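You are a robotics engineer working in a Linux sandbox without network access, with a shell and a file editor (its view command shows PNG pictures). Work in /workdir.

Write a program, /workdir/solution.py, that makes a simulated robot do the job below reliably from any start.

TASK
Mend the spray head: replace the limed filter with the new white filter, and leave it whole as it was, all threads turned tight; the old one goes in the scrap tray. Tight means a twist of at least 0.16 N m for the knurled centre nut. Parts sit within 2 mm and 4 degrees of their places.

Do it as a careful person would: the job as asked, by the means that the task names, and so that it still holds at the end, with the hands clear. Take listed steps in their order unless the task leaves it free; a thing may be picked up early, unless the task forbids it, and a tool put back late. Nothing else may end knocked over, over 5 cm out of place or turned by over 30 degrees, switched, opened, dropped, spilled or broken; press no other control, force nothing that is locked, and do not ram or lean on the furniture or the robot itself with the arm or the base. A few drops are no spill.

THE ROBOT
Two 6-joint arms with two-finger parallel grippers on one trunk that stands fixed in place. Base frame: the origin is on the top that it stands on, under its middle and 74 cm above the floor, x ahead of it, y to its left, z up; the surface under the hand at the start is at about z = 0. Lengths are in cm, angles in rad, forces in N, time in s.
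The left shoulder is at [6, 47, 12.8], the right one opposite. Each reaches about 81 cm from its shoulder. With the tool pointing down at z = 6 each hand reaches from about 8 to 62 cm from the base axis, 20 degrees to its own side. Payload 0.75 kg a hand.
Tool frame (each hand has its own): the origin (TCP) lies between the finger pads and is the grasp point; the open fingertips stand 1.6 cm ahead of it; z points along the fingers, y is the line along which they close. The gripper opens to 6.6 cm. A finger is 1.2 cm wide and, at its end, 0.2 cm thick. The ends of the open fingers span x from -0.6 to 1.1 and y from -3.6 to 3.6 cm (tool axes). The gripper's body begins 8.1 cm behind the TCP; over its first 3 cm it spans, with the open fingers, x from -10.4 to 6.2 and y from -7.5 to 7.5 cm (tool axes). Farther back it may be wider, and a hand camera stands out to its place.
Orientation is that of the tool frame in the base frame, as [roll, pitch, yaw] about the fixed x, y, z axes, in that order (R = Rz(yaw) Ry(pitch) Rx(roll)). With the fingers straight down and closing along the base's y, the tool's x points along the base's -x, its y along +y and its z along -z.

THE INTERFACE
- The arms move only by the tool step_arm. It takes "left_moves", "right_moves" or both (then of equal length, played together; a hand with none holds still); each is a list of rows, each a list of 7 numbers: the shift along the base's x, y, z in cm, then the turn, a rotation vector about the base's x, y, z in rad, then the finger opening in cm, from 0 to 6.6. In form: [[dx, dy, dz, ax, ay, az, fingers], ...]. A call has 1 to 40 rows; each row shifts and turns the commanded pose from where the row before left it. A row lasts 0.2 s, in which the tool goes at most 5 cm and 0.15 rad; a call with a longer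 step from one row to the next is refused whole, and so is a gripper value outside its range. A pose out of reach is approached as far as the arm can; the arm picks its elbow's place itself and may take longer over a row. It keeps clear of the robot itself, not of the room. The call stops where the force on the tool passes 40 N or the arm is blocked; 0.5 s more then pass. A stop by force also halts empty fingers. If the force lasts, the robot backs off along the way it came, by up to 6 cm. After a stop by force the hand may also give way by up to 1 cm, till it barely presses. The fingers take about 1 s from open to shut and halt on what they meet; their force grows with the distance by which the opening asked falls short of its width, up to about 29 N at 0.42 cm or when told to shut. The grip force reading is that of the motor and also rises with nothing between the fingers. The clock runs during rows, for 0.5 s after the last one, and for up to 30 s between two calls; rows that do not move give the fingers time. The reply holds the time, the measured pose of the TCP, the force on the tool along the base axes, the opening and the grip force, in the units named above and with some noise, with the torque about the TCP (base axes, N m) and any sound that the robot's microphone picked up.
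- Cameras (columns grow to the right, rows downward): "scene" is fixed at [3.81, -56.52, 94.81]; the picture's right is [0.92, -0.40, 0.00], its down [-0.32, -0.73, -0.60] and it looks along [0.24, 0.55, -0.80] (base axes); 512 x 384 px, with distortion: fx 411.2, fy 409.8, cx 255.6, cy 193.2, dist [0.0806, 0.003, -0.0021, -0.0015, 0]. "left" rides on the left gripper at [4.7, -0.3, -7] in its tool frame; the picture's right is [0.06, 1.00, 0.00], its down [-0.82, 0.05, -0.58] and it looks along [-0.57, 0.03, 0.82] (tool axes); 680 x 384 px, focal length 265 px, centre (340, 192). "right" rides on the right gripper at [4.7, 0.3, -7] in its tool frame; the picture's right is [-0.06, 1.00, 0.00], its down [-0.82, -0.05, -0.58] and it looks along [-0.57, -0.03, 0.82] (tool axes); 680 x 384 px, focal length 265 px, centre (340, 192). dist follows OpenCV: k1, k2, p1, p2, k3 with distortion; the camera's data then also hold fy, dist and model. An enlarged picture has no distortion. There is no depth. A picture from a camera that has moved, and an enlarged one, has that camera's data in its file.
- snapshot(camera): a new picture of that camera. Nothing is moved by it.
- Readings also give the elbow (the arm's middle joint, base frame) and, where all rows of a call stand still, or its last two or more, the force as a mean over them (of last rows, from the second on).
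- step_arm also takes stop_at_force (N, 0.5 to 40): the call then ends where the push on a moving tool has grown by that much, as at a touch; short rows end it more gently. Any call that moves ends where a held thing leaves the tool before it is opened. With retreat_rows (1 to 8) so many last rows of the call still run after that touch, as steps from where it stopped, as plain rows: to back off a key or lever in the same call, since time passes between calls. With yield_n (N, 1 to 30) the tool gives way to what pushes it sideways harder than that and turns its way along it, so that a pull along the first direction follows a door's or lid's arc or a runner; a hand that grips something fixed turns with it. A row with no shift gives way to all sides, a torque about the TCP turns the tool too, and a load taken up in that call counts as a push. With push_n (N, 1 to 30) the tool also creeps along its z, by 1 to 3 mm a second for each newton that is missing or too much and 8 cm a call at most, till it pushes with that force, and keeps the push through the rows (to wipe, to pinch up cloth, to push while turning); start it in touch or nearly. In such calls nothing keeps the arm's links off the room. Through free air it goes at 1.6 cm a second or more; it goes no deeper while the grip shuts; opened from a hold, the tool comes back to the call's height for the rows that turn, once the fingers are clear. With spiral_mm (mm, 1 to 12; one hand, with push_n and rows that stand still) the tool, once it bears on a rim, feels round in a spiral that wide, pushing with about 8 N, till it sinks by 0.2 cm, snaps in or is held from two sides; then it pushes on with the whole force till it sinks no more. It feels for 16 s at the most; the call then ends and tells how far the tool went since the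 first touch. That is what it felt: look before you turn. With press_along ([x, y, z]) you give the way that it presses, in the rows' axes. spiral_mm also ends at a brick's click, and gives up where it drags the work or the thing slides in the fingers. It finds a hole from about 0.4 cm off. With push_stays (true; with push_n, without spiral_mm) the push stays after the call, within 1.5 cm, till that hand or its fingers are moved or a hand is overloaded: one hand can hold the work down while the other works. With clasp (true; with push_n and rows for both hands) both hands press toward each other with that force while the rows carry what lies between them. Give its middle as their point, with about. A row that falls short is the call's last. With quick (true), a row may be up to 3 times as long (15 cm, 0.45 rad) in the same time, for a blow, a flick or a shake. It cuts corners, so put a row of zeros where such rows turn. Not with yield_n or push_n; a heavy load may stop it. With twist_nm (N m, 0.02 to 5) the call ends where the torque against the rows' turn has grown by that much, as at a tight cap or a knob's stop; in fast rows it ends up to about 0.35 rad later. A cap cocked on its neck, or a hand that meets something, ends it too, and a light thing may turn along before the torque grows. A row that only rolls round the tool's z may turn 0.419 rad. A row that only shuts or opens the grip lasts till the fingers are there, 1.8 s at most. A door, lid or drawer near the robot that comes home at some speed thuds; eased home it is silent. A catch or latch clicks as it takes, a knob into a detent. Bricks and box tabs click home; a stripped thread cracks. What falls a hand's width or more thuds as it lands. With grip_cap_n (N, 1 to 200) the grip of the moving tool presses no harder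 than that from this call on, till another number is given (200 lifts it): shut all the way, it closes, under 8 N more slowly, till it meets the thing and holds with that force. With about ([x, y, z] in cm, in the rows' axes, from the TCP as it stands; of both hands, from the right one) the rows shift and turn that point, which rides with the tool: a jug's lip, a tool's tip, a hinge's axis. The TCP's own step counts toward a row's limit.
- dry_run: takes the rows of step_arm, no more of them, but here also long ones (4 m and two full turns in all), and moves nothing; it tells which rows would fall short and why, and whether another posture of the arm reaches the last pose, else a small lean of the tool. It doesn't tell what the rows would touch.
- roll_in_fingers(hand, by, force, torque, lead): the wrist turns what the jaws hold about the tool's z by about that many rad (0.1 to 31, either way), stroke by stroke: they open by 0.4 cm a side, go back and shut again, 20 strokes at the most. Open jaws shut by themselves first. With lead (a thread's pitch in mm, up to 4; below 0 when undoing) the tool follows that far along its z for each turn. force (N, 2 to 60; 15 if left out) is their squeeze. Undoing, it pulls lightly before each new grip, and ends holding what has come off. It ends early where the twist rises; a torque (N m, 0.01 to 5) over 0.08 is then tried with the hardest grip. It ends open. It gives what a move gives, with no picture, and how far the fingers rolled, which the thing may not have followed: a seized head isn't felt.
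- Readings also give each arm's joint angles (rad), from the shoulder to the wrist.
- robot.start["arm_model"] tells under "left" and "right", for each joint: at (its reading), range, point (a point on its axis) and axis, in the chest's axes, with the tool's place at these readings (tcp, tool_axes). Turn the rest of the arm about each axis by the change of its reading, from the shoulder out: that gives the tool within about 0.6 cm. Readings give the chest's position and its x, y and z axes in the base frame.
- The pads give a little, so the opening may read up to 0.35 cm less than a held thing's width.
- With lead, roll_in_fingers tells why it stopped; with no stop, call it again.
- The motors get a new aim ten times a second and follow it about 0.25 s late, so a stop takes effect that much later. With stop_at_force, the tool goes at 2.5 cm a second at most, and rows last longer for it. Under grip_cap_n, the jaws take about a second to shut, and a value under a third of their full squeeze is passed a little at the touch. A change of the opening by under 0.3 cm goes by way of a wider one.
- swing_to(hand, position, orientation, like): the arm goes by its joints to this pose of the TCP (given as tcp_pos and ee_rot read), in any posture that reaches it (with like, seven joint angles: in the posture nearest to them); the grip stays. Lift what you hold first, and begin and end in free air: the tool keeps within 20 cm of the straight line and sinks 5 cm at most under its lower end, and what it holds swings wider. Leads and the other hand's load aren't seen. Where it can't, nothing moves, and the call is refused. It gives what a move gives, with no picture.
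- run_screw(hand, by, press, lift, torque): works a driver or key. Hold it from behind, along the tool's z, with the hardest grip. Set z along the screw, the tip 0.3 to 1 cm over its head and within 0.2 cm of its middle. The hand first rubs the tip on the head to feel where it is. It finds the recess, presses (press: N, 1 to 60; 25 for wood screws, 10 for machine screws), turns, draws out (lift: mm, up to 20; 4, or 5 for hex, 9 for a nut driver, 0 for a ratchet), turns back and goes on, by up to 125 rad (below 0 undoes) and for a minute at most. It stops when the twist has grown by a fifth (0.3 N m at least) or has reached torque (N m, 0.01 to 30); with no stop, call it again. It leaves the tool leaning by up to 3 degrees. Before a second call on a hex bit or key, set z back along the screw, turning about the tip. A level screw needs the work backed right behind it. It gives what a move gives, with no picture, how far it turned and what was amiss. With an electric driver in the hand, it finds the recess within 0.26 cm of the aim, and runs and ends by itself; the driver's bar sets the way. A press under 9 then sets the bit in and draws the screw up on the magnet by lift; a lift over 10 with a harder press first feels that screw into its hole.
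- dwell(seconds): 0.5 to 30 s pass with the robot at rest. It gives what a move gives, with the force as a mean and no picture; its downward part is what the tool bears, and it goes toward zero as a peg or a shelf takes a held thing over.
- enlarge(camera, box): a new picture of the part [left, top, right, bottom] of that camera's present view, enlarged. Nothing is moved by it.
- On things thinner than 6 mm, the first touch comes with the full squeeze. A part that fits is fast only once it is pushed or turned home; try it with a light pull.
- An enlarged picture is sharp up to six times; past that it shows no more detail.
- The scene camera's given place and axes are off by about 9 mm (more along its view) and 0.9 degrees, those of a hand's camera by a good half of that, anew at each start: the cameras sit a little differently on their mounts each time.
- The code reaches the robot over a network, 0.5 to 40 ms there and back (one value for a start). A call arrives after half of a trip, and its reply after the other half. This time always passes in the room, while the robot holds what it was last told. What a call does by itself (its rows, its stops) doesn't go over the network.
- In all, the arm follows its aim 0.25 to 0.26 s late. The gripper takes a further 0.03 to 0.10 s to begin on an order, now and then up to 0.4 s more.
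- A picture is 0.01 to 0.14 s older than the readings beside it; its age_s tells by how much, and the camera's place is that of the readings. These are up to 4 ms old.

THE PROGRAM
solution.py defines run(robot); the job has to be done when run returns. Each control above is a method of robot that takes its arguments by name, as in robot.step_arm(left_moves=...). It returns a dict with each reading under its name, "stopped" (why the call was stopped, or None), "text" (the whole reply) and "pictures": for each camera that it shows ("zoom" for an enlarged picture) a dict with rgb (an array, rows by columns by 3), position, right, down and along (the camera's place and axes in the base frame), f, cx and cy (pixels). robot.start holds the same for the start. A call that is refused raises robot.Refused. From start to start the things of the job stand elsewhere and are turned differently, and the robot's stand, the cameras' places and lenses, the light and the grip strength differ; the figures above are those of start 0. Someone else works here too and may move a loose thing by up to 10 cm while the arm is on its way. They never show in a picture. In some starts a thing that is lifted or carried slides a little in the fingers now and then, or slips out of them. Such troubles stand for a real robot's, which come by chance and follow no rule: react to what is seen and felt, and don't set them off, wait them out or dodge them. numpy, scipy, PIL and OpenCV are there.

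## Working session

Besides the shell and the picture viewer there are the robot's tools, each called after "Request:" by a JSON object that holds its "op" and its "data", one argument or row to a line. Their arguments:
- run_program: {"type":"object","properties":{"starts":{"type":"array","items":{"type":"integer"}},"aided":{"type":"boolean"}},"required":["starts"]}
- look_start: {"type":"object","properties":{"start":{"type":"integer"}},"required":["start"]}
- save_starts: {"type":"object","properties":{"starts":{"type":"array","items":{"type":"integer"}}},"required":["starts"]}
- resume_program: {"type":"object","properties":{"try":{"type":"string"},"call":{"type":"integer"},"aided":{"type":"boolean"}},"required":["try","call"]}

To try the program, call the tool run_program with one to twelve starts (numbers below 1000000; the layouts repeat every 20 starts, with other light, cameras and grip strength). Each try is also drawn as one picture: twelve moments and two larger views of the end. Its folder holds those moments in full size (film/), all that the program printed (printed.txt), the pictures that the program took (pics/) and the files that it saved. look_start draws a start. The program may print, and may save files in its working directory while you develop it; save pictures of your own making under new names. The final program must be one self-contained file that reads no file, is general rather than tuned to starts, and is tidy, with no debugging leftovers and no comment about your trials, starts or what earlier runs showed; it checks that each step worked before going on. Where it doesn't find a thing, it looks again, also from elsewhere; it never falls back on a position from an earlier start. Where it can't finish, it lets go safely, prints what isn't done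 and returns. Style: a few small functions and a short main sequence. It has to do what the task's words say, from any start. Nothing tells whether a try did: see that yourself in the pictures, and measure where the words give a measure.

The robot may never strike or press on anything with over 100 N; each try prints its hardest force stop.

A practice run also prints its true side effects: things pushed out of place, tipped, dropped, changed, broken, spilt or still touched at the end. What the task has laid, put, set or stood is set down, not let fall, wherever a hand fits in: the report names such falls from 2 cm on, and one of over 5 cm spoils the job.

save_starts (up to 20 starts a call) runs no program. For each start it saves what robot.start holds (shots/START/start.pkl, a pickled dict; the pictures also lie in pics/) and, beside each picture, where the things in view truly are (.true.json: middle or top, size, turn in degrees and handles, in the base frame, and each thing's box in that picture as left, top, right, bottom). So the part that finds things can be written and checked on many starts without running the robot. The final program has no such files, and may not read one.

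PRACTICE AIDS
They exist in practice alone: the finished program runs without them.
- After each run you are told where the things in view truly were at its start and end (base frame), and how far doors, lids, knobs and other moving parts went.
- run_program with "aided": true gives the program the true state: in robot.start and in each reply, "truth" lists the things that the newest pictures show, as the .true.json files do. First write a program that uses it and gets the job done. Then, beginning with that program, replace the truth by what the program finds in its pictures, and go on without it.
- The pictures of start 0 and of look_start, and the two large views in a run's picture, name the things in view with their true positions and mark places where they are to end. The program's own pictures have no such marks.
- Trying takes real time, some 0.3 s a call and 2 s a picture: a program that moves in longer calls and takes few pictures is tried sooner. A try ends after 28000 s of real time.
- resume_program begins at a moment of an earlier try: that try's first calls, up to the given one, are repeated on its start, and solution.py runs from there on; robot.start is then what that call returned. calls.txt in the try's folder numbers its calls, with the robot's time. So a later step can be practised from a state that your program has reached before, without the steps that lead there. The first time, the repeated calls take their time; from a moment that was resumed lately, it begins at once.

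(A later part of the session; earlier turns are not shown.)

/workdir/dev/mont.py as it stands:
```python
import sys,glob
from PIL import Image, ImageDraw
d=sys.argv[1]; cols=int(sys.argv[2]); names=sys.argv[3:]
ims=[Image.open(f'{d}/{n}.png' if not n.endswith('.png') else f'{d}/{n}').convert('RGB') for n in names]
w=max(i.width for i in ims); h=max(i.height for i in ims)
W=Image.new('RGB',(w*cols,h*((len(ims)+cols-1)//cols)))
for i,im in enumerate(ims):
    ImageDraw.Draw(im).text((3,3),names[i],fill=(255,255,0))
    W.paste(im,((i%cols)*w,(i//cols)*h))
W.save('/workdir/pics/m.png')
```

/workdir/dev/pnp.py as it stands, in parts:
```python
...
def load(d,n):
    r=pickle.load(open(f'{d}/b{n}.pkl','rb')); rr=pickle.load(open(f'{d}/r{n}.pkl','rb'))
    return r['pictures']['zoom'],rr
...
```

```bash
cd /workdir; python3 - <<'EOF'
import re
t=open('runs/016_start16/printed.txt').read()
t=re.sub(r"\n +NUT \[30.8, 14.0,"," NUT",t); t=re.sub(r"F \[[^\]]*\] (\d)",r"\1",t)
print(t[:6500])
EOF
```

```text
   err [ 0.15 -0.2   0.08] [-0.05  0.14  0.14] F [-0.1, -1.1, 1.9]
   err [ 0.07 -0.15  0.08] [-0.54 -0.07 -0.44] F [1.2, -1.9, 2.9]
   err [-0.11  0.05  0.14] [-0.23 -0.05  0.42] F [0.9, -2.4, 2.6]
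   err [-0.07  0.01  0.46] [-0.39 -0.18  0.37] F [0.9, -0.8, 3.4]
   err [ 0.04 -0.04  0.42] [-0.31 -0.32  0.19] F [1.6, 0.1, 2.0]
   err [ 0.02 -0.04  0.13] [-0.35 -0.43  0.08] F [0.9, -1.5, 2.4]
free z 13.74 q6 1.621 lag 0.48 Tz 0.02 4.0 0.0 ['pictures']
free z 13.66 q6 1.339 lag -0.5 Tz -0.04 4.0 0.1 ['pictures']
free z 13.65 q6 1.033 lag -0.38 Tz 0.01 4.0 0.1 ['pictures']
  grip 0 2.55 33.0
undo z 13.64 q6 1.061 lag 0.88 Tz -0.13 2.52 32.8 ['pictures'] NUT 12.5] -90.0 rose -90.0
undo z 13.64 q6 1.115 lag 0.53 Tz -0.13 2.52 33.1 ['pictures'] NUT 12.5] -87.0 rose -90.0
undo z 13.64 q6 1.157 lag 1.11 Tz -0.19 2.52 33.3 ['pictures'] NUT 12.5] -85.0 rose -90.0
undo z 13.64 q6 1.211 lag 0.88 Tz -0.15 2.51 33.5 ['pictures'] NUT 12.5] -82.0 rose -89.0
undone z 13.65 q6 2.22 lag 0.77 Tz -0.01 2.51 32.8 ['pictures'] NUT 12.5] -26.0 rose -89.0
do z 13.65 q6 2.122 lag -0.44 Tz 0.04 2.51 32.7 ['pictures'] NUT 12.5] -31.0 rose -89.0
do z 13.64 q6 2.0 lag -0.32 Tz 0.06 2.51 33.0 ['pictures'] NUT 12.5] -38.0 rose -89.0
do z 13.64 q6 1.883 lag -0.49 Tz 0.04 2.51 32.4 ['pictures'] NUT 12.5] -45.0 rose -89.0
do z 13.64 q6 1.768 lag -0.78 Tz 0.09 2.51 33.4 ['pictures'] NUT 12.5] -52.0 rose -89.0
do z 13.63 q6 1.641 lag -0.44 Tz 0.07 2.51 33.0 ['pictures'] NUT 12.5] -59.0 rose -89.0
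do z 13.63 q6 1.522 lag -0.61 Tz 0.13 2.51 32.9 ['pictures'] NUT 12.5] -66.0 rose -90.0
do z 13.63 q6 1.4 lag -0.67 Tz 0.15 2.51 33.0 ['pictures'] NUT 12.5] -72.0 rose -90.0
do z 13.62 q6 1.281 lag -0.73 Tz 0.11 2.51 32.9 ['pictures'] NUT 12.5] -79.0 rose -90.0
do z 13.62 q6 1.229 lag -0.61 Tz 0.13 2.51 33.3 ['pictures'] NUT 12.5] -82.0 rose -90.0
do z 13.62 q6 1.178 lag -0.67 Tz 0.14 2.51 32.9 ['pictures'] NUT 12.5] -85.0 rose -90.0
do z 13.62 q6 1.133 lag -0.96 Tz 0.17 2.51 33.3 ['pictures'] NUT 12.5] -87.0 rose -90.0
do z 13.61 q6 1.082 lag -0.9 Tz 0.22 2.51 33.0 ['pictures'] NUT 12.5] -90.0 rose -91.0
do z 13.61 q6 1.033 lag -1.07 Tz 0.2 2.51 33.1 ['pictures'] NUT 12.5] -93.0 rose -91.0
do z 13.61 q6 0.984 lag -1.13 Tz 0.3 2.51 33.0 ['pictures'] NUT 12.5] -96.0 rose -91.0
do z 13.61 q6 0.934 lag -1.19 Tz 0.24 2.51 33.4 ['pictures'] NUT 12.5] -98.0 rose -91.0
do z 13.61 q6 0.887 lag -1.29 Tz 0.26 2.51 32.4 ['pictures'] NUT 12.5] -101.0 rose -91.0
do z 13.6 q6 0.833 lag -1.23 Tz 0.27 2.51 32.8 ['pictures'] NUT 12.5] -104.0 rose -92.0
do z 13.6 q6 0.789 lag -1.52 Tz 0.27 2.51 32.8 ['pictures'] NUT 12.5] -106.0 rose -92.0
do z 13.6 q6 0.733 lag -1.29 Tz 0.3 2.51 32.5 ['pictures'] NUT 12.5] -109.0 rose -92.0
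do z 13.6 q6 0.684 lag -1.46 Tz 0.3 2.51 32.7 ['pictures'] NUT 12.5] -112.0 rose -92.0
do z 13.6 q6 0.637 lag -1.58 Tz 0.3 2.51 32.7 ['pictures'] NUT 12.5] -115.0 rose -93.0
do z 13.6 q6 0.588 lag -1.69 Tz 0.31 2.51 32.9 ['pictures'] NUT 12.5] -117.0 rose -93.0
do z 13.6 q6 0.532 lag -1.41 Tz 0.29 2.52 32.9 ['pictures'] NUT 12.5] -120.0 rose -93.0
do z 13.6 q6 0.489 lag -1.81 Tz 0.4 2.52 32.9 ['pictures'] NUT 12.5] -123.0 rose -94.0
do z 13.6 q6 0.443 lag -2.04 Tz 0.4 2.52 33.8 ['pictures'] NUT 12.5] -125.0 rose -94.0
do z 13.6 q6 0.389 lag -1.81 Tz 0.36 2.52 32.6 ['pictures'] NUT 12.5] -128.0 rose -94.0
do z 13.59 q6 0.34 lag -1.98 Tz 0.41 2.52 32.9 ['pictures'] NUT 12.5] -130.0 rose -95.0
do z 13.59 q6 0.291 lag -2.09 Tz 0.4 2.52 33.3 ['pictures'] NUT 12.5] -133.0 rose -95.0
do z 13.59 q6 0.241 lag -1.92 Tz 0.5 2.52 33.4 ['pictures'] NUT 12.5] -135.0 rose -95.0
do z 13.57 q6 0.194 lag -2.15 Tz 0.48 2.51 32.8 ['pictures'] NUT 12.5] -137.0 rose -96.0
dwell z 13.57 q6 0.178 lag -1.35 Tz 0.26 2.51 32.9 ['pictures']
time_s: 45.0
left_tcp_pos: [30.81, 14.1, 13.57]
left_ee_rot: [-3.136, -0.005, 2.401]
left_contact_force: [0.4, -0.9, 7.6]
left_mean force: [1.06, -2.34, 7.94]
left_wrist_torque: [0.2, 0.14, 0.26]
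left
undo z 13.57 q6 0.187 lag 0.14 Tz -0.02 2.51 33.1 ['pictures'] NUT 12.5] -138.0 rose -96.0
undo z 13.57 q6 0.202 lag 1.0 Tz -0.17 2.51 33.0 ['pictures'] NUT 12.5] -138.0 rose -96.0
undo z 13.57 q6 0.23 lag 1.0 Tz -0.21 2.5 32.9 ['pictures'] NUT 12.5] -138.0 rose -96.0
undo z 13.57 q6 0.255 lag 1.4 Tz -0.25 2.5 32.9 ['pictures'] NUT 12.5] -138.0 rose -96.0
undo z 13.57 q6 0.286 lag 1.23 Tz -0.29 2.5 32.6 ['pictures'] NUT 12.5] -137.0 rose -96.0
undo z 13.57 q6 0.309 lag 1.63 Tz -0.37 2.5 33.0 ['pictures'] NUT 12.5] -137.0 rose -96.0
undo z 13.56 q6 0.339 lag 1.75 Tz -0.37 2.51 32.6 ['pictures'] NUT 12.5] -136.0 rose -95.0
undo z 13.56 q6 0.36 lag 2.2 Tz -0.44 2.51 33.0 ['pictures'] NUT 12.5] -135.0 rose -95.0
undo z 13.56 q6 0.393 lag 1.98 Tz -0.36 2.51 33.0 ['pictures'] NUT 12.5] -134.0 rose -94.0
undo z 13.56 q6 0.431 lag 1.52 Tz -0.42 2.51 33.3 ['pictures'] NUT 12.5] -131.0 rose -94.0
undo z 13.56 q6 0.463 lag 1.46 Tz -0.36 2.51 32.3 ['pictures'] NUT 12.5] -130.0 rose -94.0
undo z 13.56 q6 0.494 lag 1.35 Tz -0.37 2.51 33.2 ['pictures'] NUT 12.5] -128.0 rose -93.0
```

```bash
cd /workdir; cat dev/ba.py; ls runs/011_start16 runs/010_start16 | tr '\n' ' '; python3 dev/mont.py runs/011_start16 3 rose_a rose_b rose_c shell_a shell_b shell_c filter_a filter_b filter_c
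```

```text
from pnp import *
def match(pic,h):
    r=0.1*pic['f']/((h-pic['position'])@pic['along'])
    D=dots(pic,r)
    if len(D)<8: return None
    P=back(pic,D,h[2])[:,:2]-h[:2]
    M=ring(2.35,1.77)[:,:2]
    best=None
    for a in np.radians(np.arange(-10,10.1,2.5)):
        Q=M@Rot.from_euler('z',a).as_matrix()[:2,:2].T
        for dx in np.arange(-1.5,1.5,.1):
            for dy in np.arange(-1.5,1.5,.1):
                dd=np.linalg.norm(P[:,None]-Q[None]-[dx,dy],axis=2)
                sc=np.exp(-(dd.min(1)/.15)**2).sum()
                if best is None or sc>best[0]: best=(sc,dd,dx,dy)
    dd=best[1]; ok=dd.min(1)<.25
    if ok.sum()<10: return None
    S=screws(pic); SP=back(pic,S[:,:2],0.5)[:,:2]-h[:2]-best[2:]
    sc=[(S[i,:2],np.sign(SP[i,1])) for i in range(len(S)) if abs(SP[i,0])<2 and abs(abs(SP[i,1])-6.2)<1.3]
    return D[ok],dd.argmin(1)[ok],sc
obs=[]
for d,h in (('../runs/005_start16',[30.8,14,11.8]),('../runs/005_start0',[30.8,19,11.8])):
    for n in range(24):
        pic,rr=load(d,n); h=np.array(h); m=match(pic,h)
        if m: obs.append((d,n,pic,rr,h,m))
def res1(o,x,g):
    d,n,pic,rr,h,(D,idx,sc)=o
    C=Rot.from_rotvec(x[:3]).as_matrix()@axes(pic); p=pic['position']+x[3:]
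    r=[(prj(pic,C,p,ring(g[0],g[1])[idx]@Rot.from_euler('z',g[5]).as_matrix().T+h)-D).ravel()]
    for uv,sg in sc: r.append(prj(pic,C,p,np.array([h[0]+g[2],h[1]+sg*g[3],g[4]]))-uv)
    return np.concatenate(r)
def res(X):
    g=X[:6]
    return np.concatenate([res1(o,X[6+6*i:12+6*i],g) for i,o in enumerate(obs)]+[[(g[0]-RO)*1e3]]+[X[6:]*.01])
RO=2.35
X=least_squares(res,np.r_[2.35,1.77,0,6.2,.5,0,np.zeros(6*len(obs))],loss='soft_l1',f_scale=.5).x
print(X[:6])
for i,o in enumerate(obs):
    x=X[6+6*i:12+6*i]; pic,rr=o[2:4]; r=res1(o,x,X[:6])
    dR=Rot.from_rotvec(x[:3]).as_matrix(); tcp=np.array(rr['left_tcp_pos']); t=pic['position']+x[3:]+dR@(tcp-pic['position'])-tcp
    Rt=Rot.from_euler('xyz',rr['left_ee_rot']).as_matrix()
    print(o[0][-2:],o[1],len(o[5][0]),len(o[5][2]),'rms %.2f'%np.sqrt(np.mean(r**2)),'tcp',tcp,'rot base',np.degrees(x[:3]).round(2),'tool',np.degrees(Rt.T@x[:3]).round(2),'dtcp',t.round(2),'tool',(Rt.T@t).round(2))
runs/010_start16: a0.pkl a0.png a1.pkl a1.png a1z.pkl a1z.png a2z.pkl a2z.png calls.txt film film.png free.pkl free.png free2.pkl free2.png n0.pkl n0.png pics printed.txt s26.pkl s26.png solution.py  runs/011_start16: body_a.pkl body_a.png body_b.pkl body_b.png body_s.pkl body_s.png calls.txt film film.png filter_a.pkl filter_a.png filter_b.pkl filter_b.png filter_c.pkl filter_c.png filter_c2.pkl filter_c2.png filter_d.pkl filter_d.png filter_s.pkl filter_s.png filter_s2.pkl filter_s2.png filter_s3.pkl filter_s3.png pics printed.txt rose_a.pkl rose_a.png rose_b.pkl rose_b.png rose_c.pkl rose_c.png rose_c2.pkl rose_c2.png rose_d.pkl rose_d.png rose_s.pkl rose_s.png rose_s2.pkl rose_s2.png rose_s3.pkl rose_s3.png shell_a.pkl shell_a.png shell_b.pkl shell_b.png shell_c.pkl shell_c.png shell_c2.pkl shell_c2.png shell_d.pkl shell_d.png shell_s.pkl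 shell_s.png shell_s2.pkl shell_s2.png shell_s3.pkl shell_s3.png solution.py 
```

View /workdir/pics/m.png

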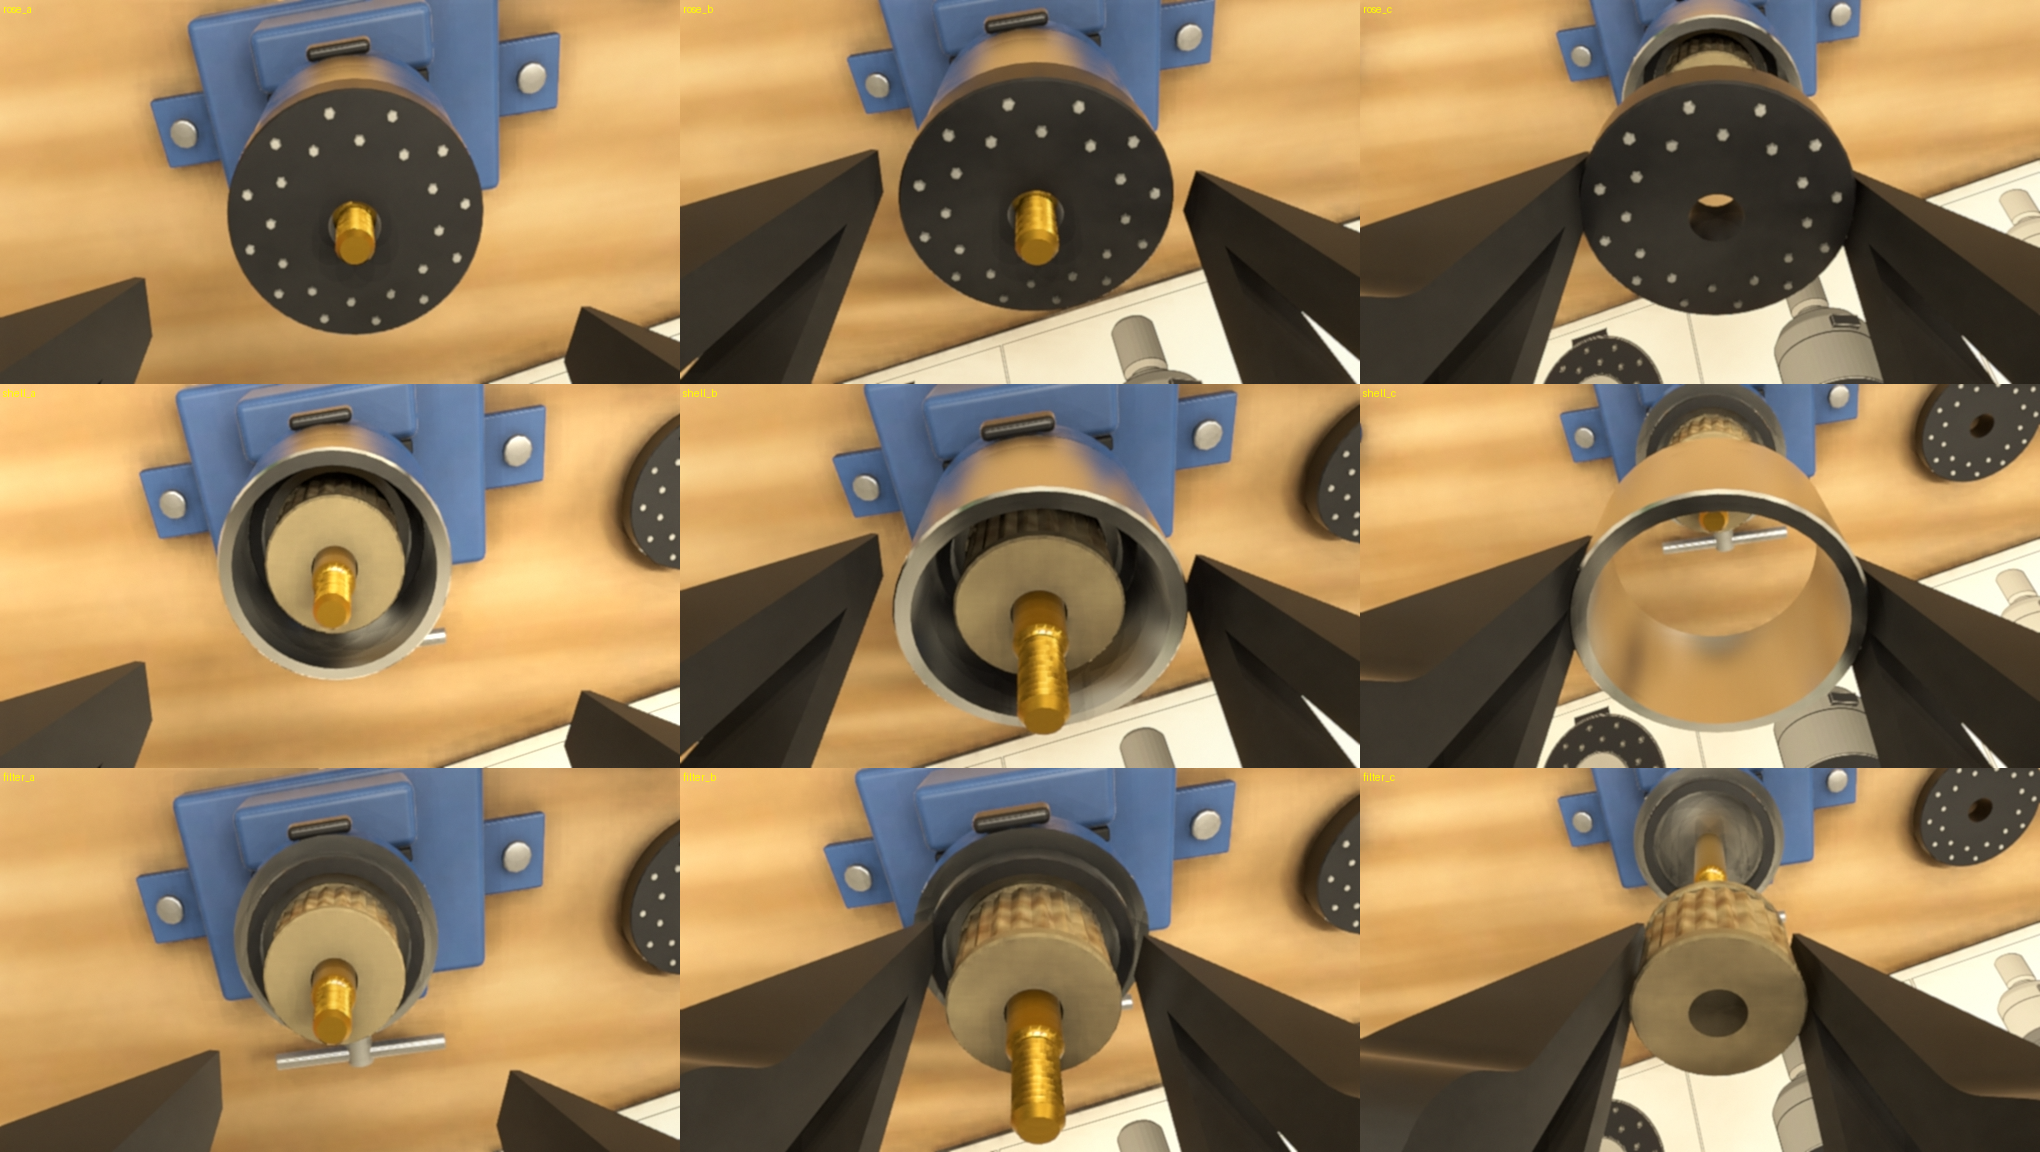

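```bash
cd /workdir/dev; time python3 ba.py | sed -e 's/  */ /g' | cut -c1-170
```

```text
[ 2.35 1.801 -0.029 6.186 0.803 0.071]
16 0 20 2 rms 0.14 tcp [30.64 14.08 19.36] rot base [-0.19 0.13 5.03] tool [ 0.15 0.1 -5.03] dtcp [-0.39 -0.53 0.07] tool [ 0.39 -0.53 -0.07]
16 1 22 2 rms 0.28 tcp [30.53 14.22 23.89] rot base [-0.15 0.14 5.08] tool [ 0.14 0.13 -5.08] dtcp [-0.38 -0.54 0.05] tool [ 0.38 -0.54 -0.05]
16 2 23 2 rms 0.18 tcp [30.63 14.08 29.93] rot base [-0.18 0.14 5.06] tool [ 0.16 0.12 -5.06] dtcp [-0.39 -0.52 0.05] tool [ 0.39 -0.52 -0.05]
16 3 20 2 rms 0.11 tcp [30.66 14.08 18.15] rot base [-0.09 0. 5.04] tool [ 0.15 0.1 -5.04] dtcp [-0.4 -0.52 0.07] tool [ 0.4 -0.52 -0.08]
16 4 20 0 rms 0.15 tcp [30.72 14.1 18.16] rot base [-0.22 -0.05 5.11] tool [ 0.09 0.22 -5.11] dtcp [-0. -0.66 0.03] tool [ 0.47 -0.46 -0.05]
16 5 15 0 rms 0.17 tcp [30.68 14.16 18.38] rot base [-0.18 -0.13 5.07] tool [-0.02 0.2 -5.07] dtcp [ 0.38 -0.45 0. ] tool [ 0.45 -0.38 -0.02]
16 6 20 2 rms 0.12 tcp [30.79 13.99 18.27] rot base [-0.11 0.04 5.05] tool [ 0.15 0.1 -5.05] dtcp [-0.38 -0.53 0.06] tool [ 0.38 -0.53 -0.06]
16 7 19 1 rms 0.11 tcp [30.74 13.97 18.29] rot base [0.01 0.15 5.03] tool [ 0.17 0.06 -5.03] dtcp [-0.56 -0.16 0.06] tool [ 0.28 -0.51 -0.05]
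16 8 20 0 rms 0.20 tcp [30.66 14.17 18.51] rot base [ 0.21 -0.16 5.03] tool [-0.11 0.07 -5.03] dtcp [-0.46 0.23 0.05] tool [ 0.23 -0.46 -0.03]
16 9 21 0 rms 0.22 tcp [30.61 14.17 18.77] rot base [ 0. -0.07 5.04] tool [-0.1 -0.12 -5.04] dtcp [-0.15 0.43 0.03] tool [ 0.26 -0.37 -0.02]
16 10 20 2 rms 0.12 tcp [30.82 14.12 18.07] rot base [-0.14 0.03 5.05] tool [ 0.19 0.08 -5.05] dtcp [-0.4 -0.54 0.04] tool [ 0.4 -0.54 -0.04]
16 11 21 2 rms 0.66 tcp [30.6 14.25 18.82] rot base [-0.16 -0.61 5. ] tool [ 0.14 0.11 -5.03] dtcp [-0.4 -0.52 -0. ] tool [ 0.4 -0.52 -0.07]
16 12 20 2 rms 0.12 tcp [30.74 13.99 17.91] rot base [-0.11 0.76 5.02] tool [ 0.16 0.1 -5.08] dtcp [-0.4 -0.51 0.14] tool [ 0.4 -0.52 -0.07]
16 13 21 2 rms 0.78 tcp [30.5 14.23 18.89] rot base [0.6 0.09 5.02] tool [ 0.14 0.08 -5.06] dtcp [-0.4 -0.53 0.11] tool [ 0.41 -0.53 -0.04]
16 14 20 2 rms 0.19 tcp [30.72 13.96 18.01] rot base [-0.86 0.03 5.03] tool [ 0.17 0.11 -5.1 ] dtcp [-0.41 -0.54 0. ] tool [ 0.4 -0.54 -0.06]
16 15 16 2 rms 0.15 tcp [22.83 13.96 18.32] rot base [-0.14 0.16 5.1 ] tool [ 0.15 0.22 -5.09] dtcp [-0.37 -0.54 0.06] tool [ 0.37 -0.54 -0.07]
16 16 17 0 rms 0.17 tcp [16.97 14.15 18.37] rot base [-0.22 0.04 5.1 ] tool [ 0.23 0.13 -5.1 ] dtcp [-0.41 -0.54 0.09] tool [ 0.41 -0.54 -0.1 ]
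16 19 16 1 rms 0.12 tcp [22.89 6.34 19.02] rot base [-0.21 0.09 5.14] tool [ 0.14 0.15 -5.14] dtcp [-0.24 -0.61 0.03] tool [ 0.41 -0.51 -0.03]
16 22 19 0 rms 0.19 tcp [18.6 28.42 18.61] rot base [ 0.1 -0.02 5.19] tool [ 0.03 0.02 -5.19] dtcp [-0.54 -0.29 0.08] tool [ 0.22 -0.58 -0.07]
16 23 20 2 rms 0.11 tcp [30.57 14.3 18.91] rot base [-0.17 0.13 5.11] tool [ 0.16 0.12 -5.11] dtcp [-0.4 -0.54 0.07] tool [ 0.4 -0.54 -0.07]
t0 0 21 2 rms 0.26 tcp [30.39 19.3 18.97] rot base [ 0.74 -0.9 -0.99] tool [-0.74 -0.9 0.99] dtcp [0.29 0.1 0.14] tool [-0.29 0.1 -0.14]
t0 1 24 2 rms 1.01 tcp [30.55 19.09 23.91] rot base [ 0.78 -0.93 -0.8 ] tool [-0.78 -0.94 0.8 ] dtcp [0.31 0.08 0.17] tool [-0.31 0.08 -0.17]
t0 2 24 2 rms 0.96 tcp [30.54 19.06 29.97] rot base [ 0.74 -0.89 -0.46] tool [-0.74 -0.89 0.46] dtcp [0.36 0.06 0.12] tool [-0.36 0.07 -0.12]
t0 3 20 2 rms 0.12 tcp [30.63 18.99 18.23] rot base [ 0.75 -0.91 -0.96] tool [-0.76 -0.93 0.93] dtcp [0.33 0.08 0.16] tool [-0.33 0.09 -0.16]
t0 4 21 0 rms 0.18 tcp [30.58 19.07 18.38] rot base [ 1.15 -0.83 -0.89] tool [-0.18 -1.43 0.85] dtcp [0.24 0.12 0.16] tool [-0.26 -0.09 -0.15]
t0 5 20 0 rms 0.18 tcp [30.54 19.07 18.63] rot base [ 0.97 -1.29 -1.02] tool [ 1.32 -0.99 0.96] dtcp [0.07 0.14 0.14] tool [-0.14 -0.07 -0.13]
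t0 6 20 2 rms 0.16 tcp [30.68 18.93 18.33] rot base [ 0.76 -0.91 -0.98] tool [-0.76 -0.94 0.96] dtcp [0.32 0.07 0.17] tool [-0.32 0.08 -0.17]
t0 7 22 0 rms 1.34 tcp [30.66 18.9 18.33] rot base [ 0.63 -1.05 -0.97] tool [-1.2 -0.29 0.95] dtcp [ 0.3 -0.01 0.14] tool [-0.22 0.21 -0.14]
t0 8 20 0 rms 0.16 tcp [30.68 18.95 18.34] rot base [ 0.53 -0.92 -0.97] tool [-0.93 0.56 0.96] dtcp [ 0.24 -0.07 0.13] tool [-0.07 0.24 -0.13]
t0 9 21 0 rms 0.18 tcp [30.55 19.07 18.43] rot base [ 0.94 -0.69 -1.01] tool [0. 1.19 0.98] dtcp [ 0.15 -0.13 0.11] tool [-0.02 0.2 -0.12]
t0 10 21 2 rms 0.55 tcp [30.6 19.01 18.23] rot base [ 0.75 -0.9 -1. ] tool [-0.76 -0.92 0.98] dtcp [0.31 0.07 0.13] tool [-0.31 0.08 -0.13]
t0 11 20 2 rms 0.13 tcp [30.55 19.24 19. ] rot base [ 0.72 -0.89 -0.95] tool [-0.72 -1.02 0.81] dtcp [0.32 0.04 0.21] tool [-0.32 0.07 -0.2 ]
t0 12 20 2 rms 0.12 tcp [30.67 18.93 18.16] rot base [ 0.81 -0.97 -0.97] tool [-0.81 -0.85 1.07] dtcp [0.27 0.12 0.09] tool [-0.27 0.1 -0.1 ]
t0 13 22 2 rms 0.59 tcp [30.48 19.13 19.05] rot base [ 0.72 -0.93 -0.93] tool [-0.85 -0.92 0.82] dtcp [0.3 0.09 0.09] tool [-0.29 0.09 -0.13]
t0 14 20 2 rms 0.14 tcp [30.76 18.93 18.15] rot base [ 0.76 -0.95 -1.01] tool [-0.61 -0.97 1.09] dtcp [0.3 0.02 0.22] tool [-0.32 0.03 -0.17]
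t0 15 17 1 rms 0.16 tcp [22.88 18.87 18.39] rot base [ 0.51 -1.07 -0.95] tool [-0.51 -1.09 0.93] dtcp [0.36 0.05 0.19] tool [-0.36 0.05 -0.19]
t0 16 17 0 rms 0.15 tcp [16.78 18.89 18.57] rot base [ 0.32 -0.99 -0.96] tool [-0.31 -1.01 0.94] dtcp [0.43 0.01 0.25] tool [-0.43 0.02 -0.24]
t0 18 10 0 rms 0.10 tcp [22.84 34.92 19.01] rot base [ 1.14 -0.67 -1.13] tool [-1.32 -0.04 1.13] dtcp [0.42 0.12 0.2 ] tool [-0.32 0.31 -0.2 ]
t0 19 16 0 rms 0.13 tcp [22.66 11.22 18.98] rot base [ 0.36 -1.14 -0.9 ] tool [ 0.01 -1.19 0.9 ] dtcp [0.32 0.08 0.21] tool [-0.33 -0.02 -0.2 ]
t0 22 19 1 rms 0.31 tcp [18.56 33.06 18.63] rot base [ 0.76 -0.86 -0.87] tool [-1.15 -0.17 0.85] dtcp [0.44 0. 0.17] tool [-0.33 0.29 -0.18]
t0 23 21 2 rms 0.26 tcp [30.51 19.2 19.02] rot base [ 0.75 -0.93 -1. ] tool [-0.74 -0.93 1. ] dtcp [0.31 0.08 0.15] tool [-0.32 0.08 -0.15]
real	2m47.140s
user	2m55.719s
sys	0m0.651s
```

```bash
cd /workdir; ls shots/0 shots/0/pics; python3 - <<'EOF'
import json,glob,pickle,numpy as np
for s in range(20):
    T={}
    for f in glob.glob(f'shots/{s}/pics/*.true.json'):
        d=json.load(open(f)); d=d['things'] if isinstance(d,dict) else d
        for t in d: T.setdefault(t['name'],t)
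    st=pickle.load(open(f'shots/{s}/start.pkl','rb'))
    def c(n):
        t=T.get(n)
        if not t: return None
        return np.array((t.get('centre') or t.get('top'))[:2])
    h=c('spray rose') if c('spray rose') is not None else c('chrome shell'); f=c('white filter'); tr=c('scrap tray'); l=c('leaflet')
    d=lambda p:'(%.0f/%.0f)'%(np.hypot(*(p-[6,47])),np.hypot(*(p-[6,-47]))) if p is not None else ''
    print(s,'head',h,d(h),'filt',f,d(f),'tray',tr,d(tr),'leaf',l,T['leaflet']['yaw'],'L',np.round(st['left_tcp_pos']).astype(int),'R',np.round(st['right_tcp_pos']).astype(int),'cam',np.round(st['pictures']['scene']['position']).astype(int))
EOF
```

```text
shots/0:
pics
start.pkl

shots/0/pics:
000_left.json
000_left.png
000_left.true.json
000_right.json
000_right.png
000_right.true.json
000_scene.json
000_scene.png
000_scene.true.json
0 head [30.8 19. ] (37/71) filt [30.4  3.5] (50/56) tray [21.  -8.6] (58/41) leaf [59.9 22.5] -83.0 L [40 41 29] R [ 30 -47  33] cam [  4 -57  95]
1 head [20.8 -1. ] (50/48) filt [26.   3.1] (48/54) tray [ 15.4 -26.9] (74/22) leaf [39.3  8.7] -91.0 L [28  6 28] R [ 30 -19  31] cam [-23 -53  79]
2 head [20.8  4. ] (45/53) filt [ 22.2 -10.2] (59/40) tray [  8.2 -14.7] (62/32) leaf [48.  -2.1] -100.0 L [27 10 28] R [ 30 -20  29] cam [-26 -58  69]
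3 head [20.8  4. ] (45/53) filt [11.1  3.9] (43/51) tray [ 21.1 -19.4] (68/31) leaf [41.6  3.9] -90.0 L [28  8 28] R [ 32 -16  29] cam [-22 -60  69]
4 head [30.8 14. ] (41/66) filt [9.2 7.6] (40/55) tray [31.4  0.7] (53/54) leaf [55.1 17.3] -87.0 L [30 29 29] R [ 30 -47  33] cam [-47  48  69]
5 head [20.8  4. ] (45/53) filt [ 23.  -16.5] (66/35) tray [ 18.1 -28.8] (77/22) leaf [44.1 -8.4] -98.0 L [40 47 28] R [ 39 -38  29] cam [-23 -33  97]
6 head [25.8 19. ] (34/69) filt [16.3  8.1] (40/56) tray [18.4 -8. ] (56/41) leaf [51.3 27.7] -84.0 L [29 37 32] R [ 30 -47  33] cam [-14 -50 100]
7 head [15.8 14. ] (34/62) filt [  3.3 -12.5] (60/35) tray [ 19.5 -17. ] (65/33) leaf [38.7 15.3] -107.0 L [31 18 29] R [29 -4 28] cam [-72 -48  97]
8 head [30.8  4. ] (50/57) filt [33.8 17.1] (41/70) tray [ 26.9 -19.3] (70/35) leaf [53.7  3. ] -95.0 L [30 19 29] R [28 -8 28] cam [-29  69  93]
9 head [20.8  9. ] (41/58) filt [17.6  1.1] (47/49) tray [18.1 -9.8] (58/39) leaf [47.9  5.3] -94.0 L [31 17 31] R [29 -5 28] cam [-18 -35  81]
10 head [20.8 14. ] (36/63) filt [32.9 21.6] (37/74) tray [20.9 -7.1] (56/43) leaf [50.  21.9] -90.0 L [32 33 29] R [ 30 -47  33] cam [-20  37  97]
11 head [20.8  9. ] (41/58) filt [13.2 17.2] (31/65) tray [ 23.4 -20.5] (70/32) leaf [40.9 20.9] -86.0 L [29 20 29] R [ 30 -47  33] cam [-16 -58  93]
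12 head [20.8  9. ] (41/58) filt [24.2 -5.1] (55/46) tray [ 12.9 -13.7] (61/34) leaf [48.5 12. ] -80.0 L [30 19 29] R [27 -9 28] cam [-34  52  60]
13 head [30.8  9. ] (45/61) filt [25.3 -7.4] (58/44) tray [ 39.2 -11.4] (67/49) leaf [60.3  7.4] -88.0 L [26 12 31] R [28 -9 29] cam [  6 -11  98]
14 head [20.8 19. ] (32/68) filt [15.4  9. ] (39/57) tray [ 21.1 -12.6] (61/38) leaf [47.9 12.2] -91.0 L [28 31 36] R [ 30 -47  33] cam [-38  48  68]
15 head [15.8 14. ] (34/62) filt [17.5  0. ] (48/48) tray [ 15.3 -11.5] (59/37) leaf [41.1 23.6] -94.0 L [31 34 32] R [ 30 -47  33] cam [-41 -52  85]
16 head [30.8 14. ] (41/66) filt [28.2 -4.9] (56/48) tray [ 24.7 -20.1] (70/33) leaf [54.2 17.6] -74.0 L [30 19 29] R [ 27 -11  28] cam [-31  35  70]
17 head [30.8 14. ] (41/66) filt [38.2 -6.7] (63/52) tray [21.3  3. ] (47/52) leaf [52.1 17.6] -92.0 L [29 21 31] R [29 -4 28] cam [-22 -29  75]
18 head [25.8  9. ] (43/59) filt [13.9 -5.3] (53/42) tray [ 26.3 -12.9] (63/40) leaf [53.5  1.4] -86.0 L [26 13 31] R [28 -9 31] cam [-17  39  81]
19 head [30.8 19. ] (37/71) filt [12.4  5.7] (42/53) tray [25.5 -1.4] (52/50) leaf [52.9 14.3] -86.0 L [29 33 29] R [ 30 -47  33] cam [-31  55  70]
```

View /workdir/pics/all_scene.png

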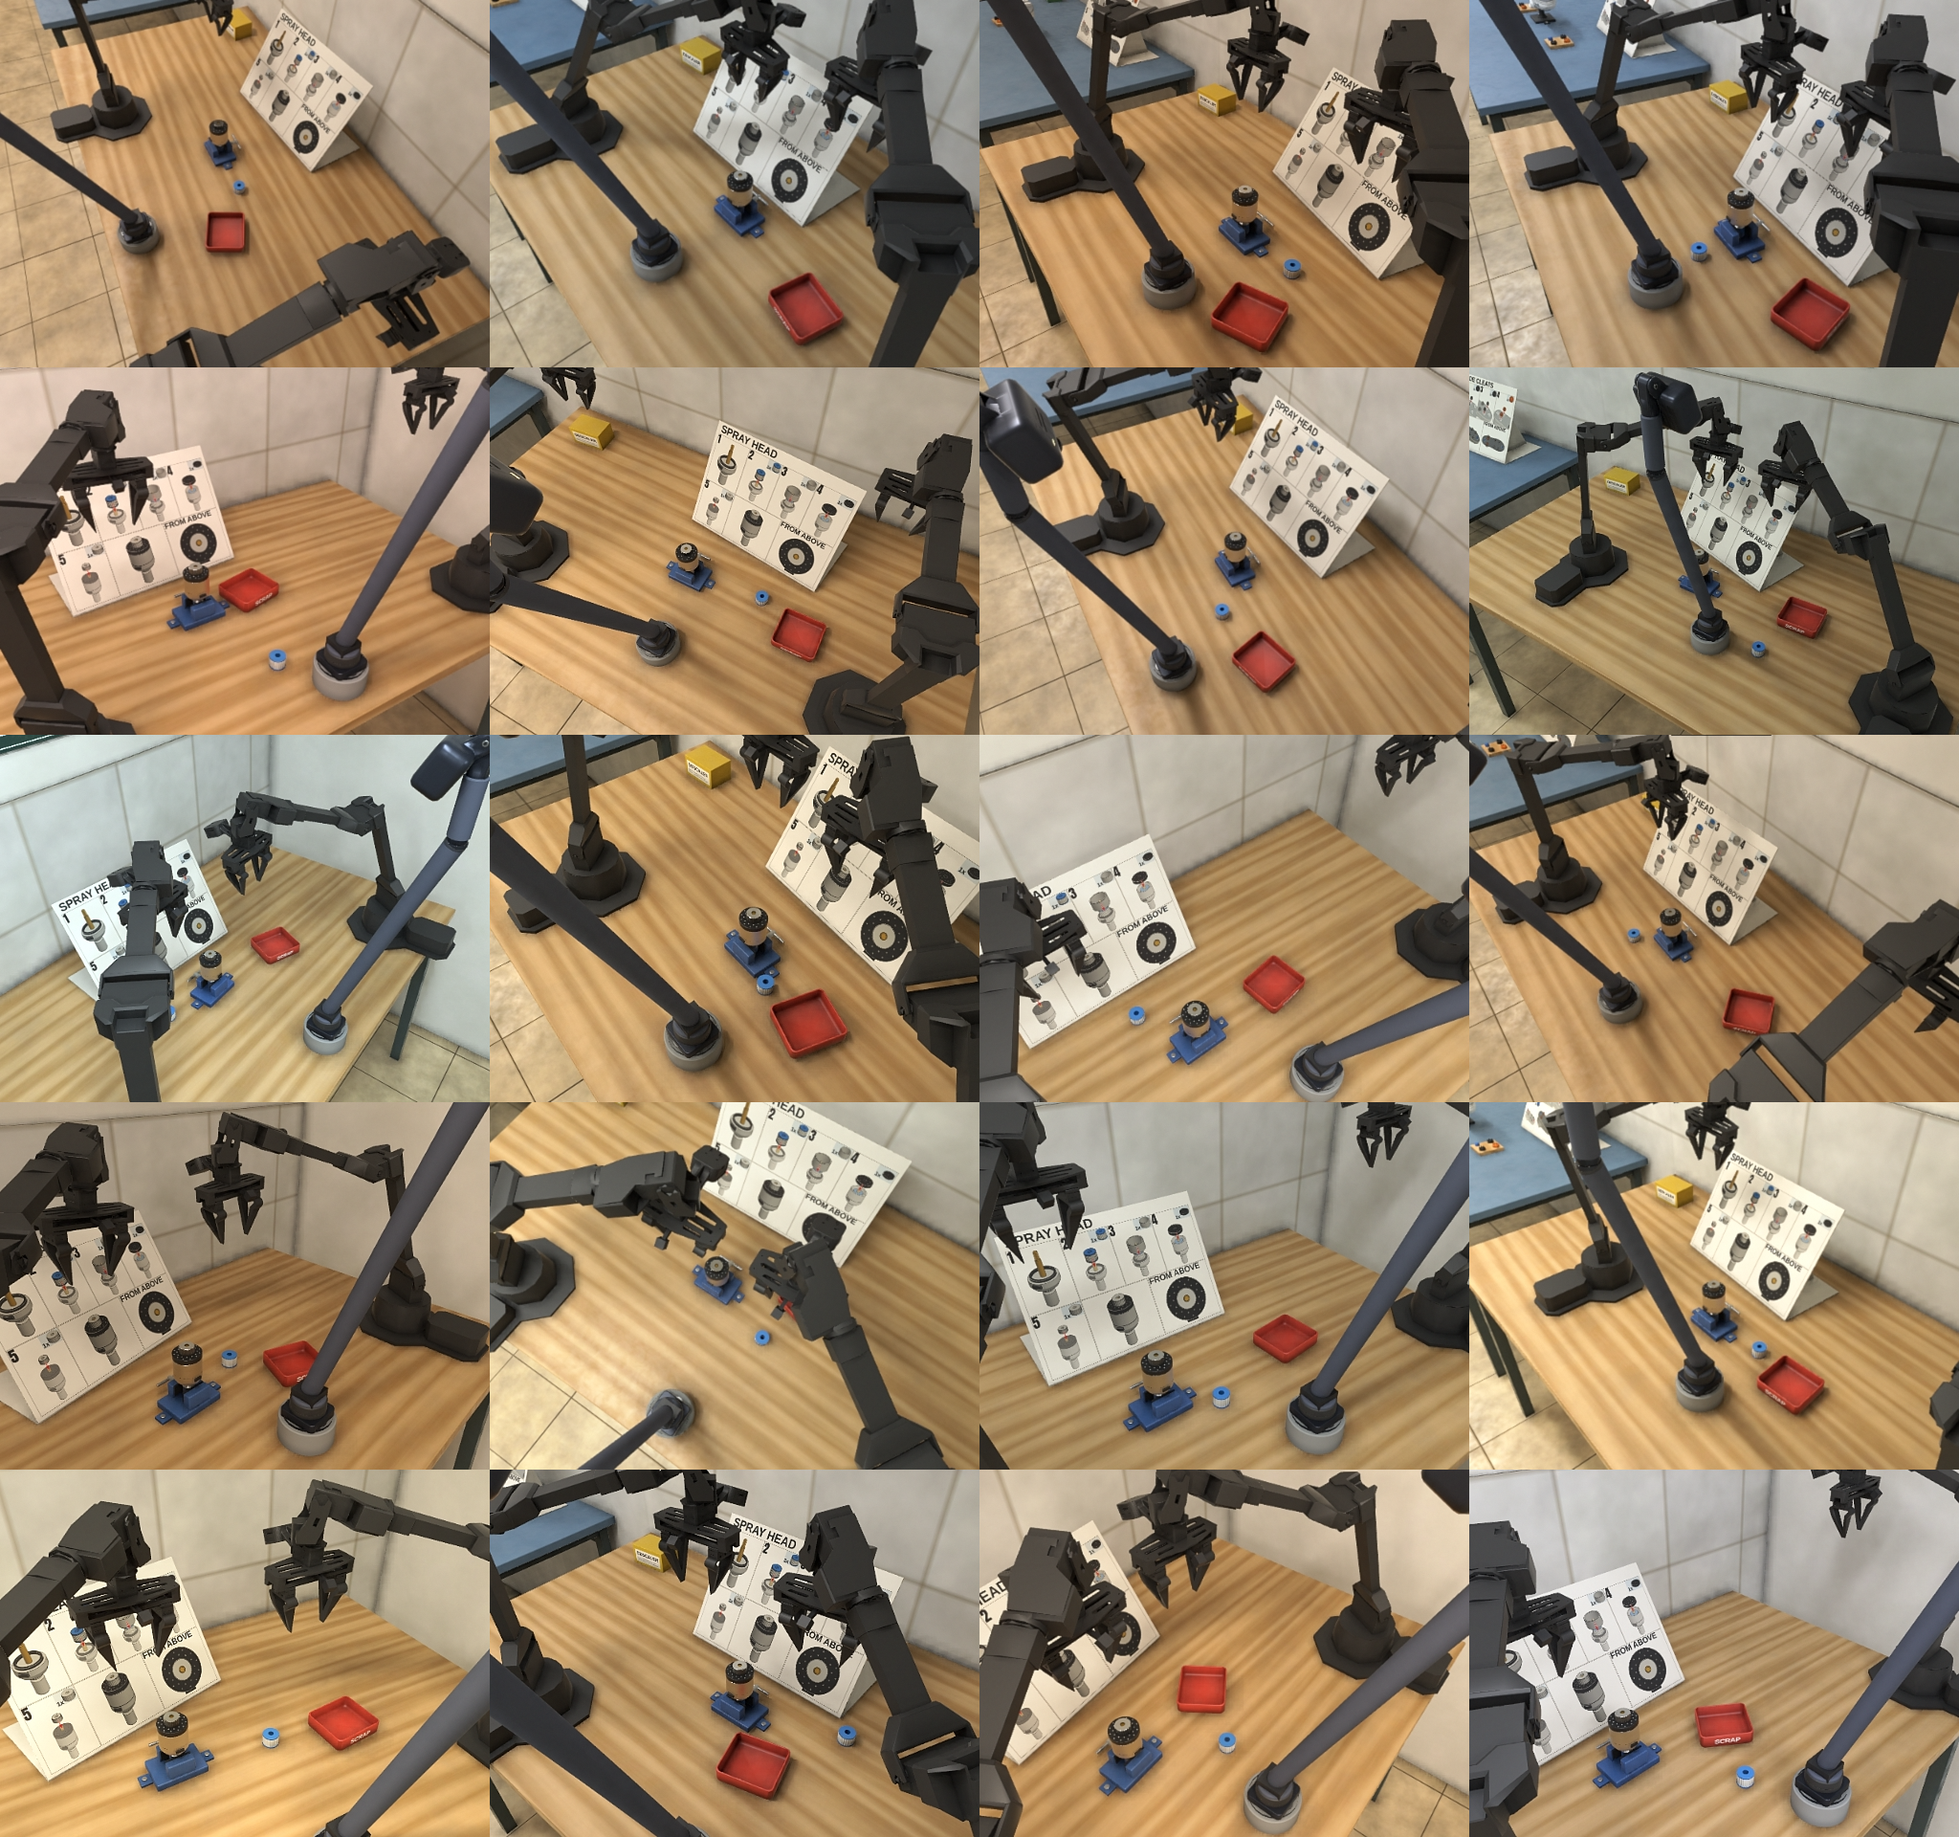

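```bash
cd /workdir; cp runs/010_start16/{a0,a1,a1z}.png /tmp/; cp runs/005_start0/b0.png /tmp/h0.png;  cp runs/011_start16/shell_d.png runs/011_start16/filter_d.png /tmp/; python3 dev/mont.py /tmp 3 a0 a1 a1z h0 shell_d filter_d; python3 - <<'EOF'
import pickle
for n in ('a0','a1z','a1'):
    r=pickle.load(open(f'/workdir/runs/010_start16/{n}.pkl','rb'))
    for k,p in r['pictures'].items(): print(n,k,{a:b for a,b in p.items() if a!='rgb'})
s=pickle.load(open('/workdir/shots/0/start.pkl','rb'))
for k,p in s['pictures'].items(): print(k,{a:b for a,b in p.items() if a!='rgb'})
EOF
```

```text
a0 zoom {'position': array([32.69,  9.54, 24.23]), 'right': array([-0.9289, -0.3703, -0.0019]), 'down': array([-0.302 ,  0.7548,  0.5824]), 'along': array([-0.2142,  0.5415, -0.8129]), 'f': 637.0, 'cx': 340.0, 'cy': 268.8, 'age_s': 0.048}
a1z zoom {'position': array([22.27, 26.5 , 12.59]), 'right': array([0.2409, 0.9704, 0.0193]), 'down': array([ 0.8073, -0.2114,  0.5509]), 'along': array([ 0.5387, -0.1171, -0.8343]), 'f': 926.6, 'cx': 340.0, 'cy': 495.7, 'age_s': 0.028}
a1 left {'position': array([22.27, 26.49, 12.52]), 'right': array([0.2412, 0.9703, 0.0187]), 'down': array([ 0.8067, -0.2111,  0.5519]), 'along': array([ 0.5395, -0.118 , -0.8336]), 'f': 265.4, 'cx': 340.0, 'cy': 192.0, 'age_s': 0.022}
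scene {'position': array([  3.81, -56.52,  94.81]), 'right': array([ 0.915 , -0.4033,  0.    ]), 'down': array([-0.3212, -0.7288, -0.6047]), 'along': array([ 0.2439,  0.5534, -0.7964]), 'f': 411.2, 'cx': 255.6, 'cy': 193.2, 'fy': 409.8, 'dist': array([ 0.0806,  0.003 , -0.0021, -0.0015,  0.    ]), 'model': 'radial', 'age_s': 0.089}
right {'position': array([ 25.35, -46.79,  39.65]), 'right': array([ 0.0585,  0.9983, -0.0028]), 'down': array([ 0.8207, -0.0465,  0.5694]), 'along': array([ 0.5684, -0.0356, -0.8221]), 'f': 265.4, 'cx': 340.0, 'cy': 192.0, 'age_s': 0.046}
left {'position': array([35.47, 40.8 , 35.63]), 'right': array([-0.0602,  0.9982,  0.0037]), 'down': array([0.8214, 0.0474, 0.5683]), 'along': array([ 0.5671,  0.0372, -0.8228]), 'f': 265.4, 'cx': 340.0, 'cy': 192.0, 'age_s': 0.017}
```

View /workdir/pics/m.png

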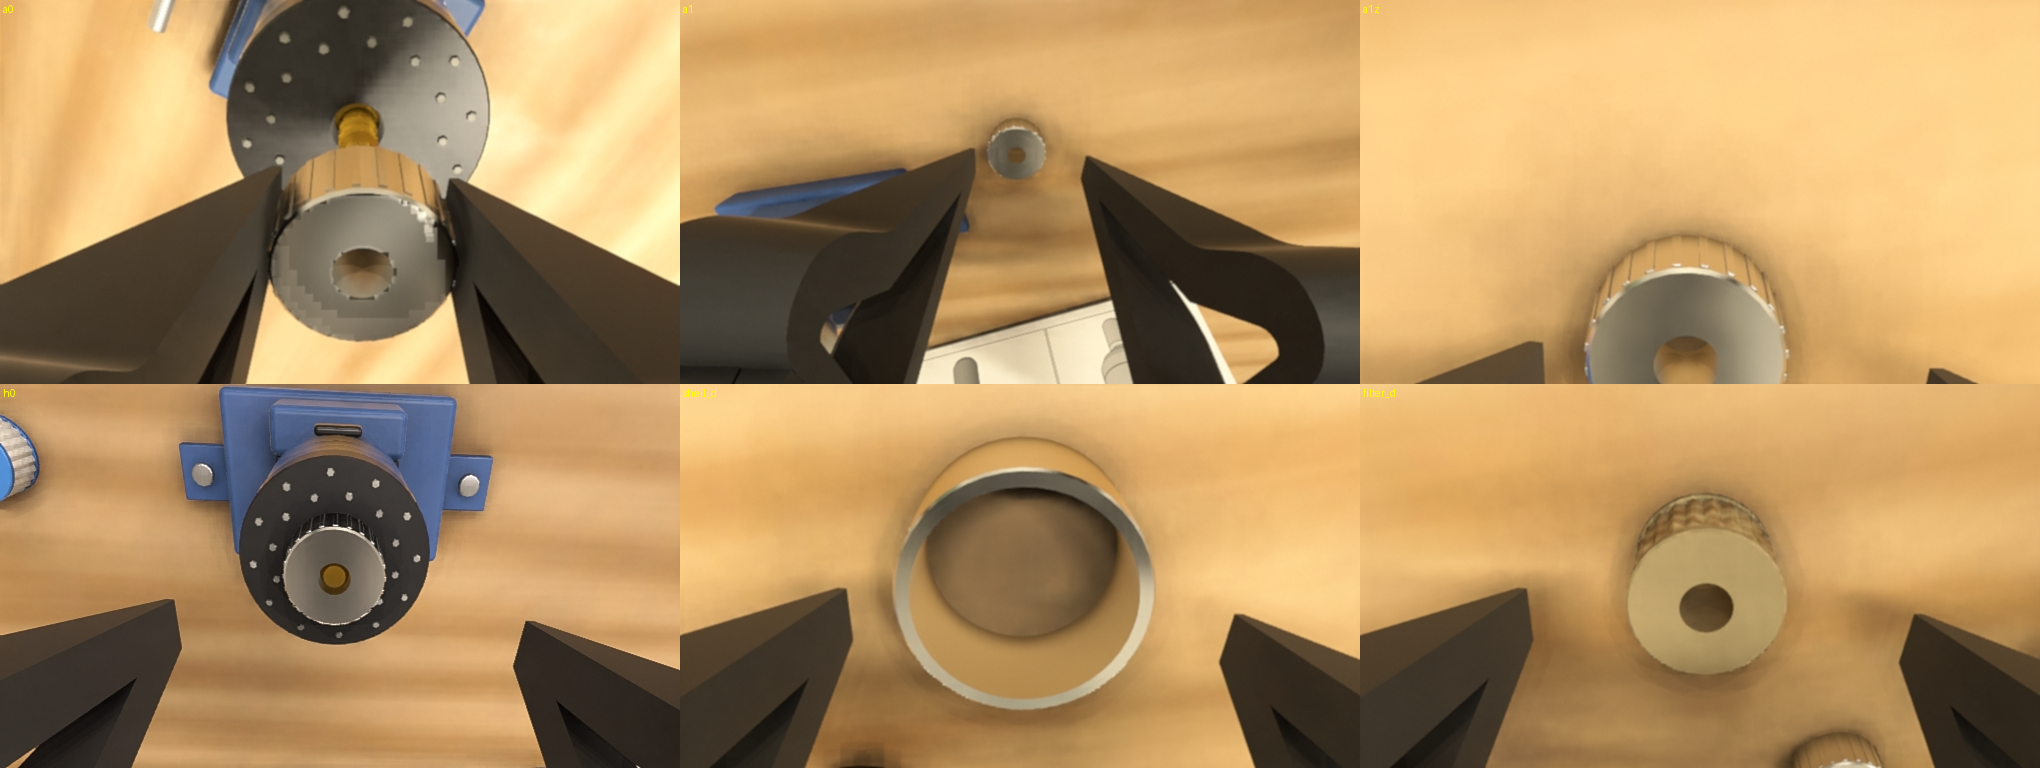

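```bash
cd /workdir; for s in 1 8 13; do for h in left right; do cp shots/$s/pics/000_$h.png /tmp/$h$s.png; done; done; python3 dev/mont.py /tmp 3 left1 left8 left13 right1 right8 right13; df -h /workdir | tail -1; du -sh runs
```

```text
/dev/vda        252G  1.7G   80G   3% /
270M	runs
```

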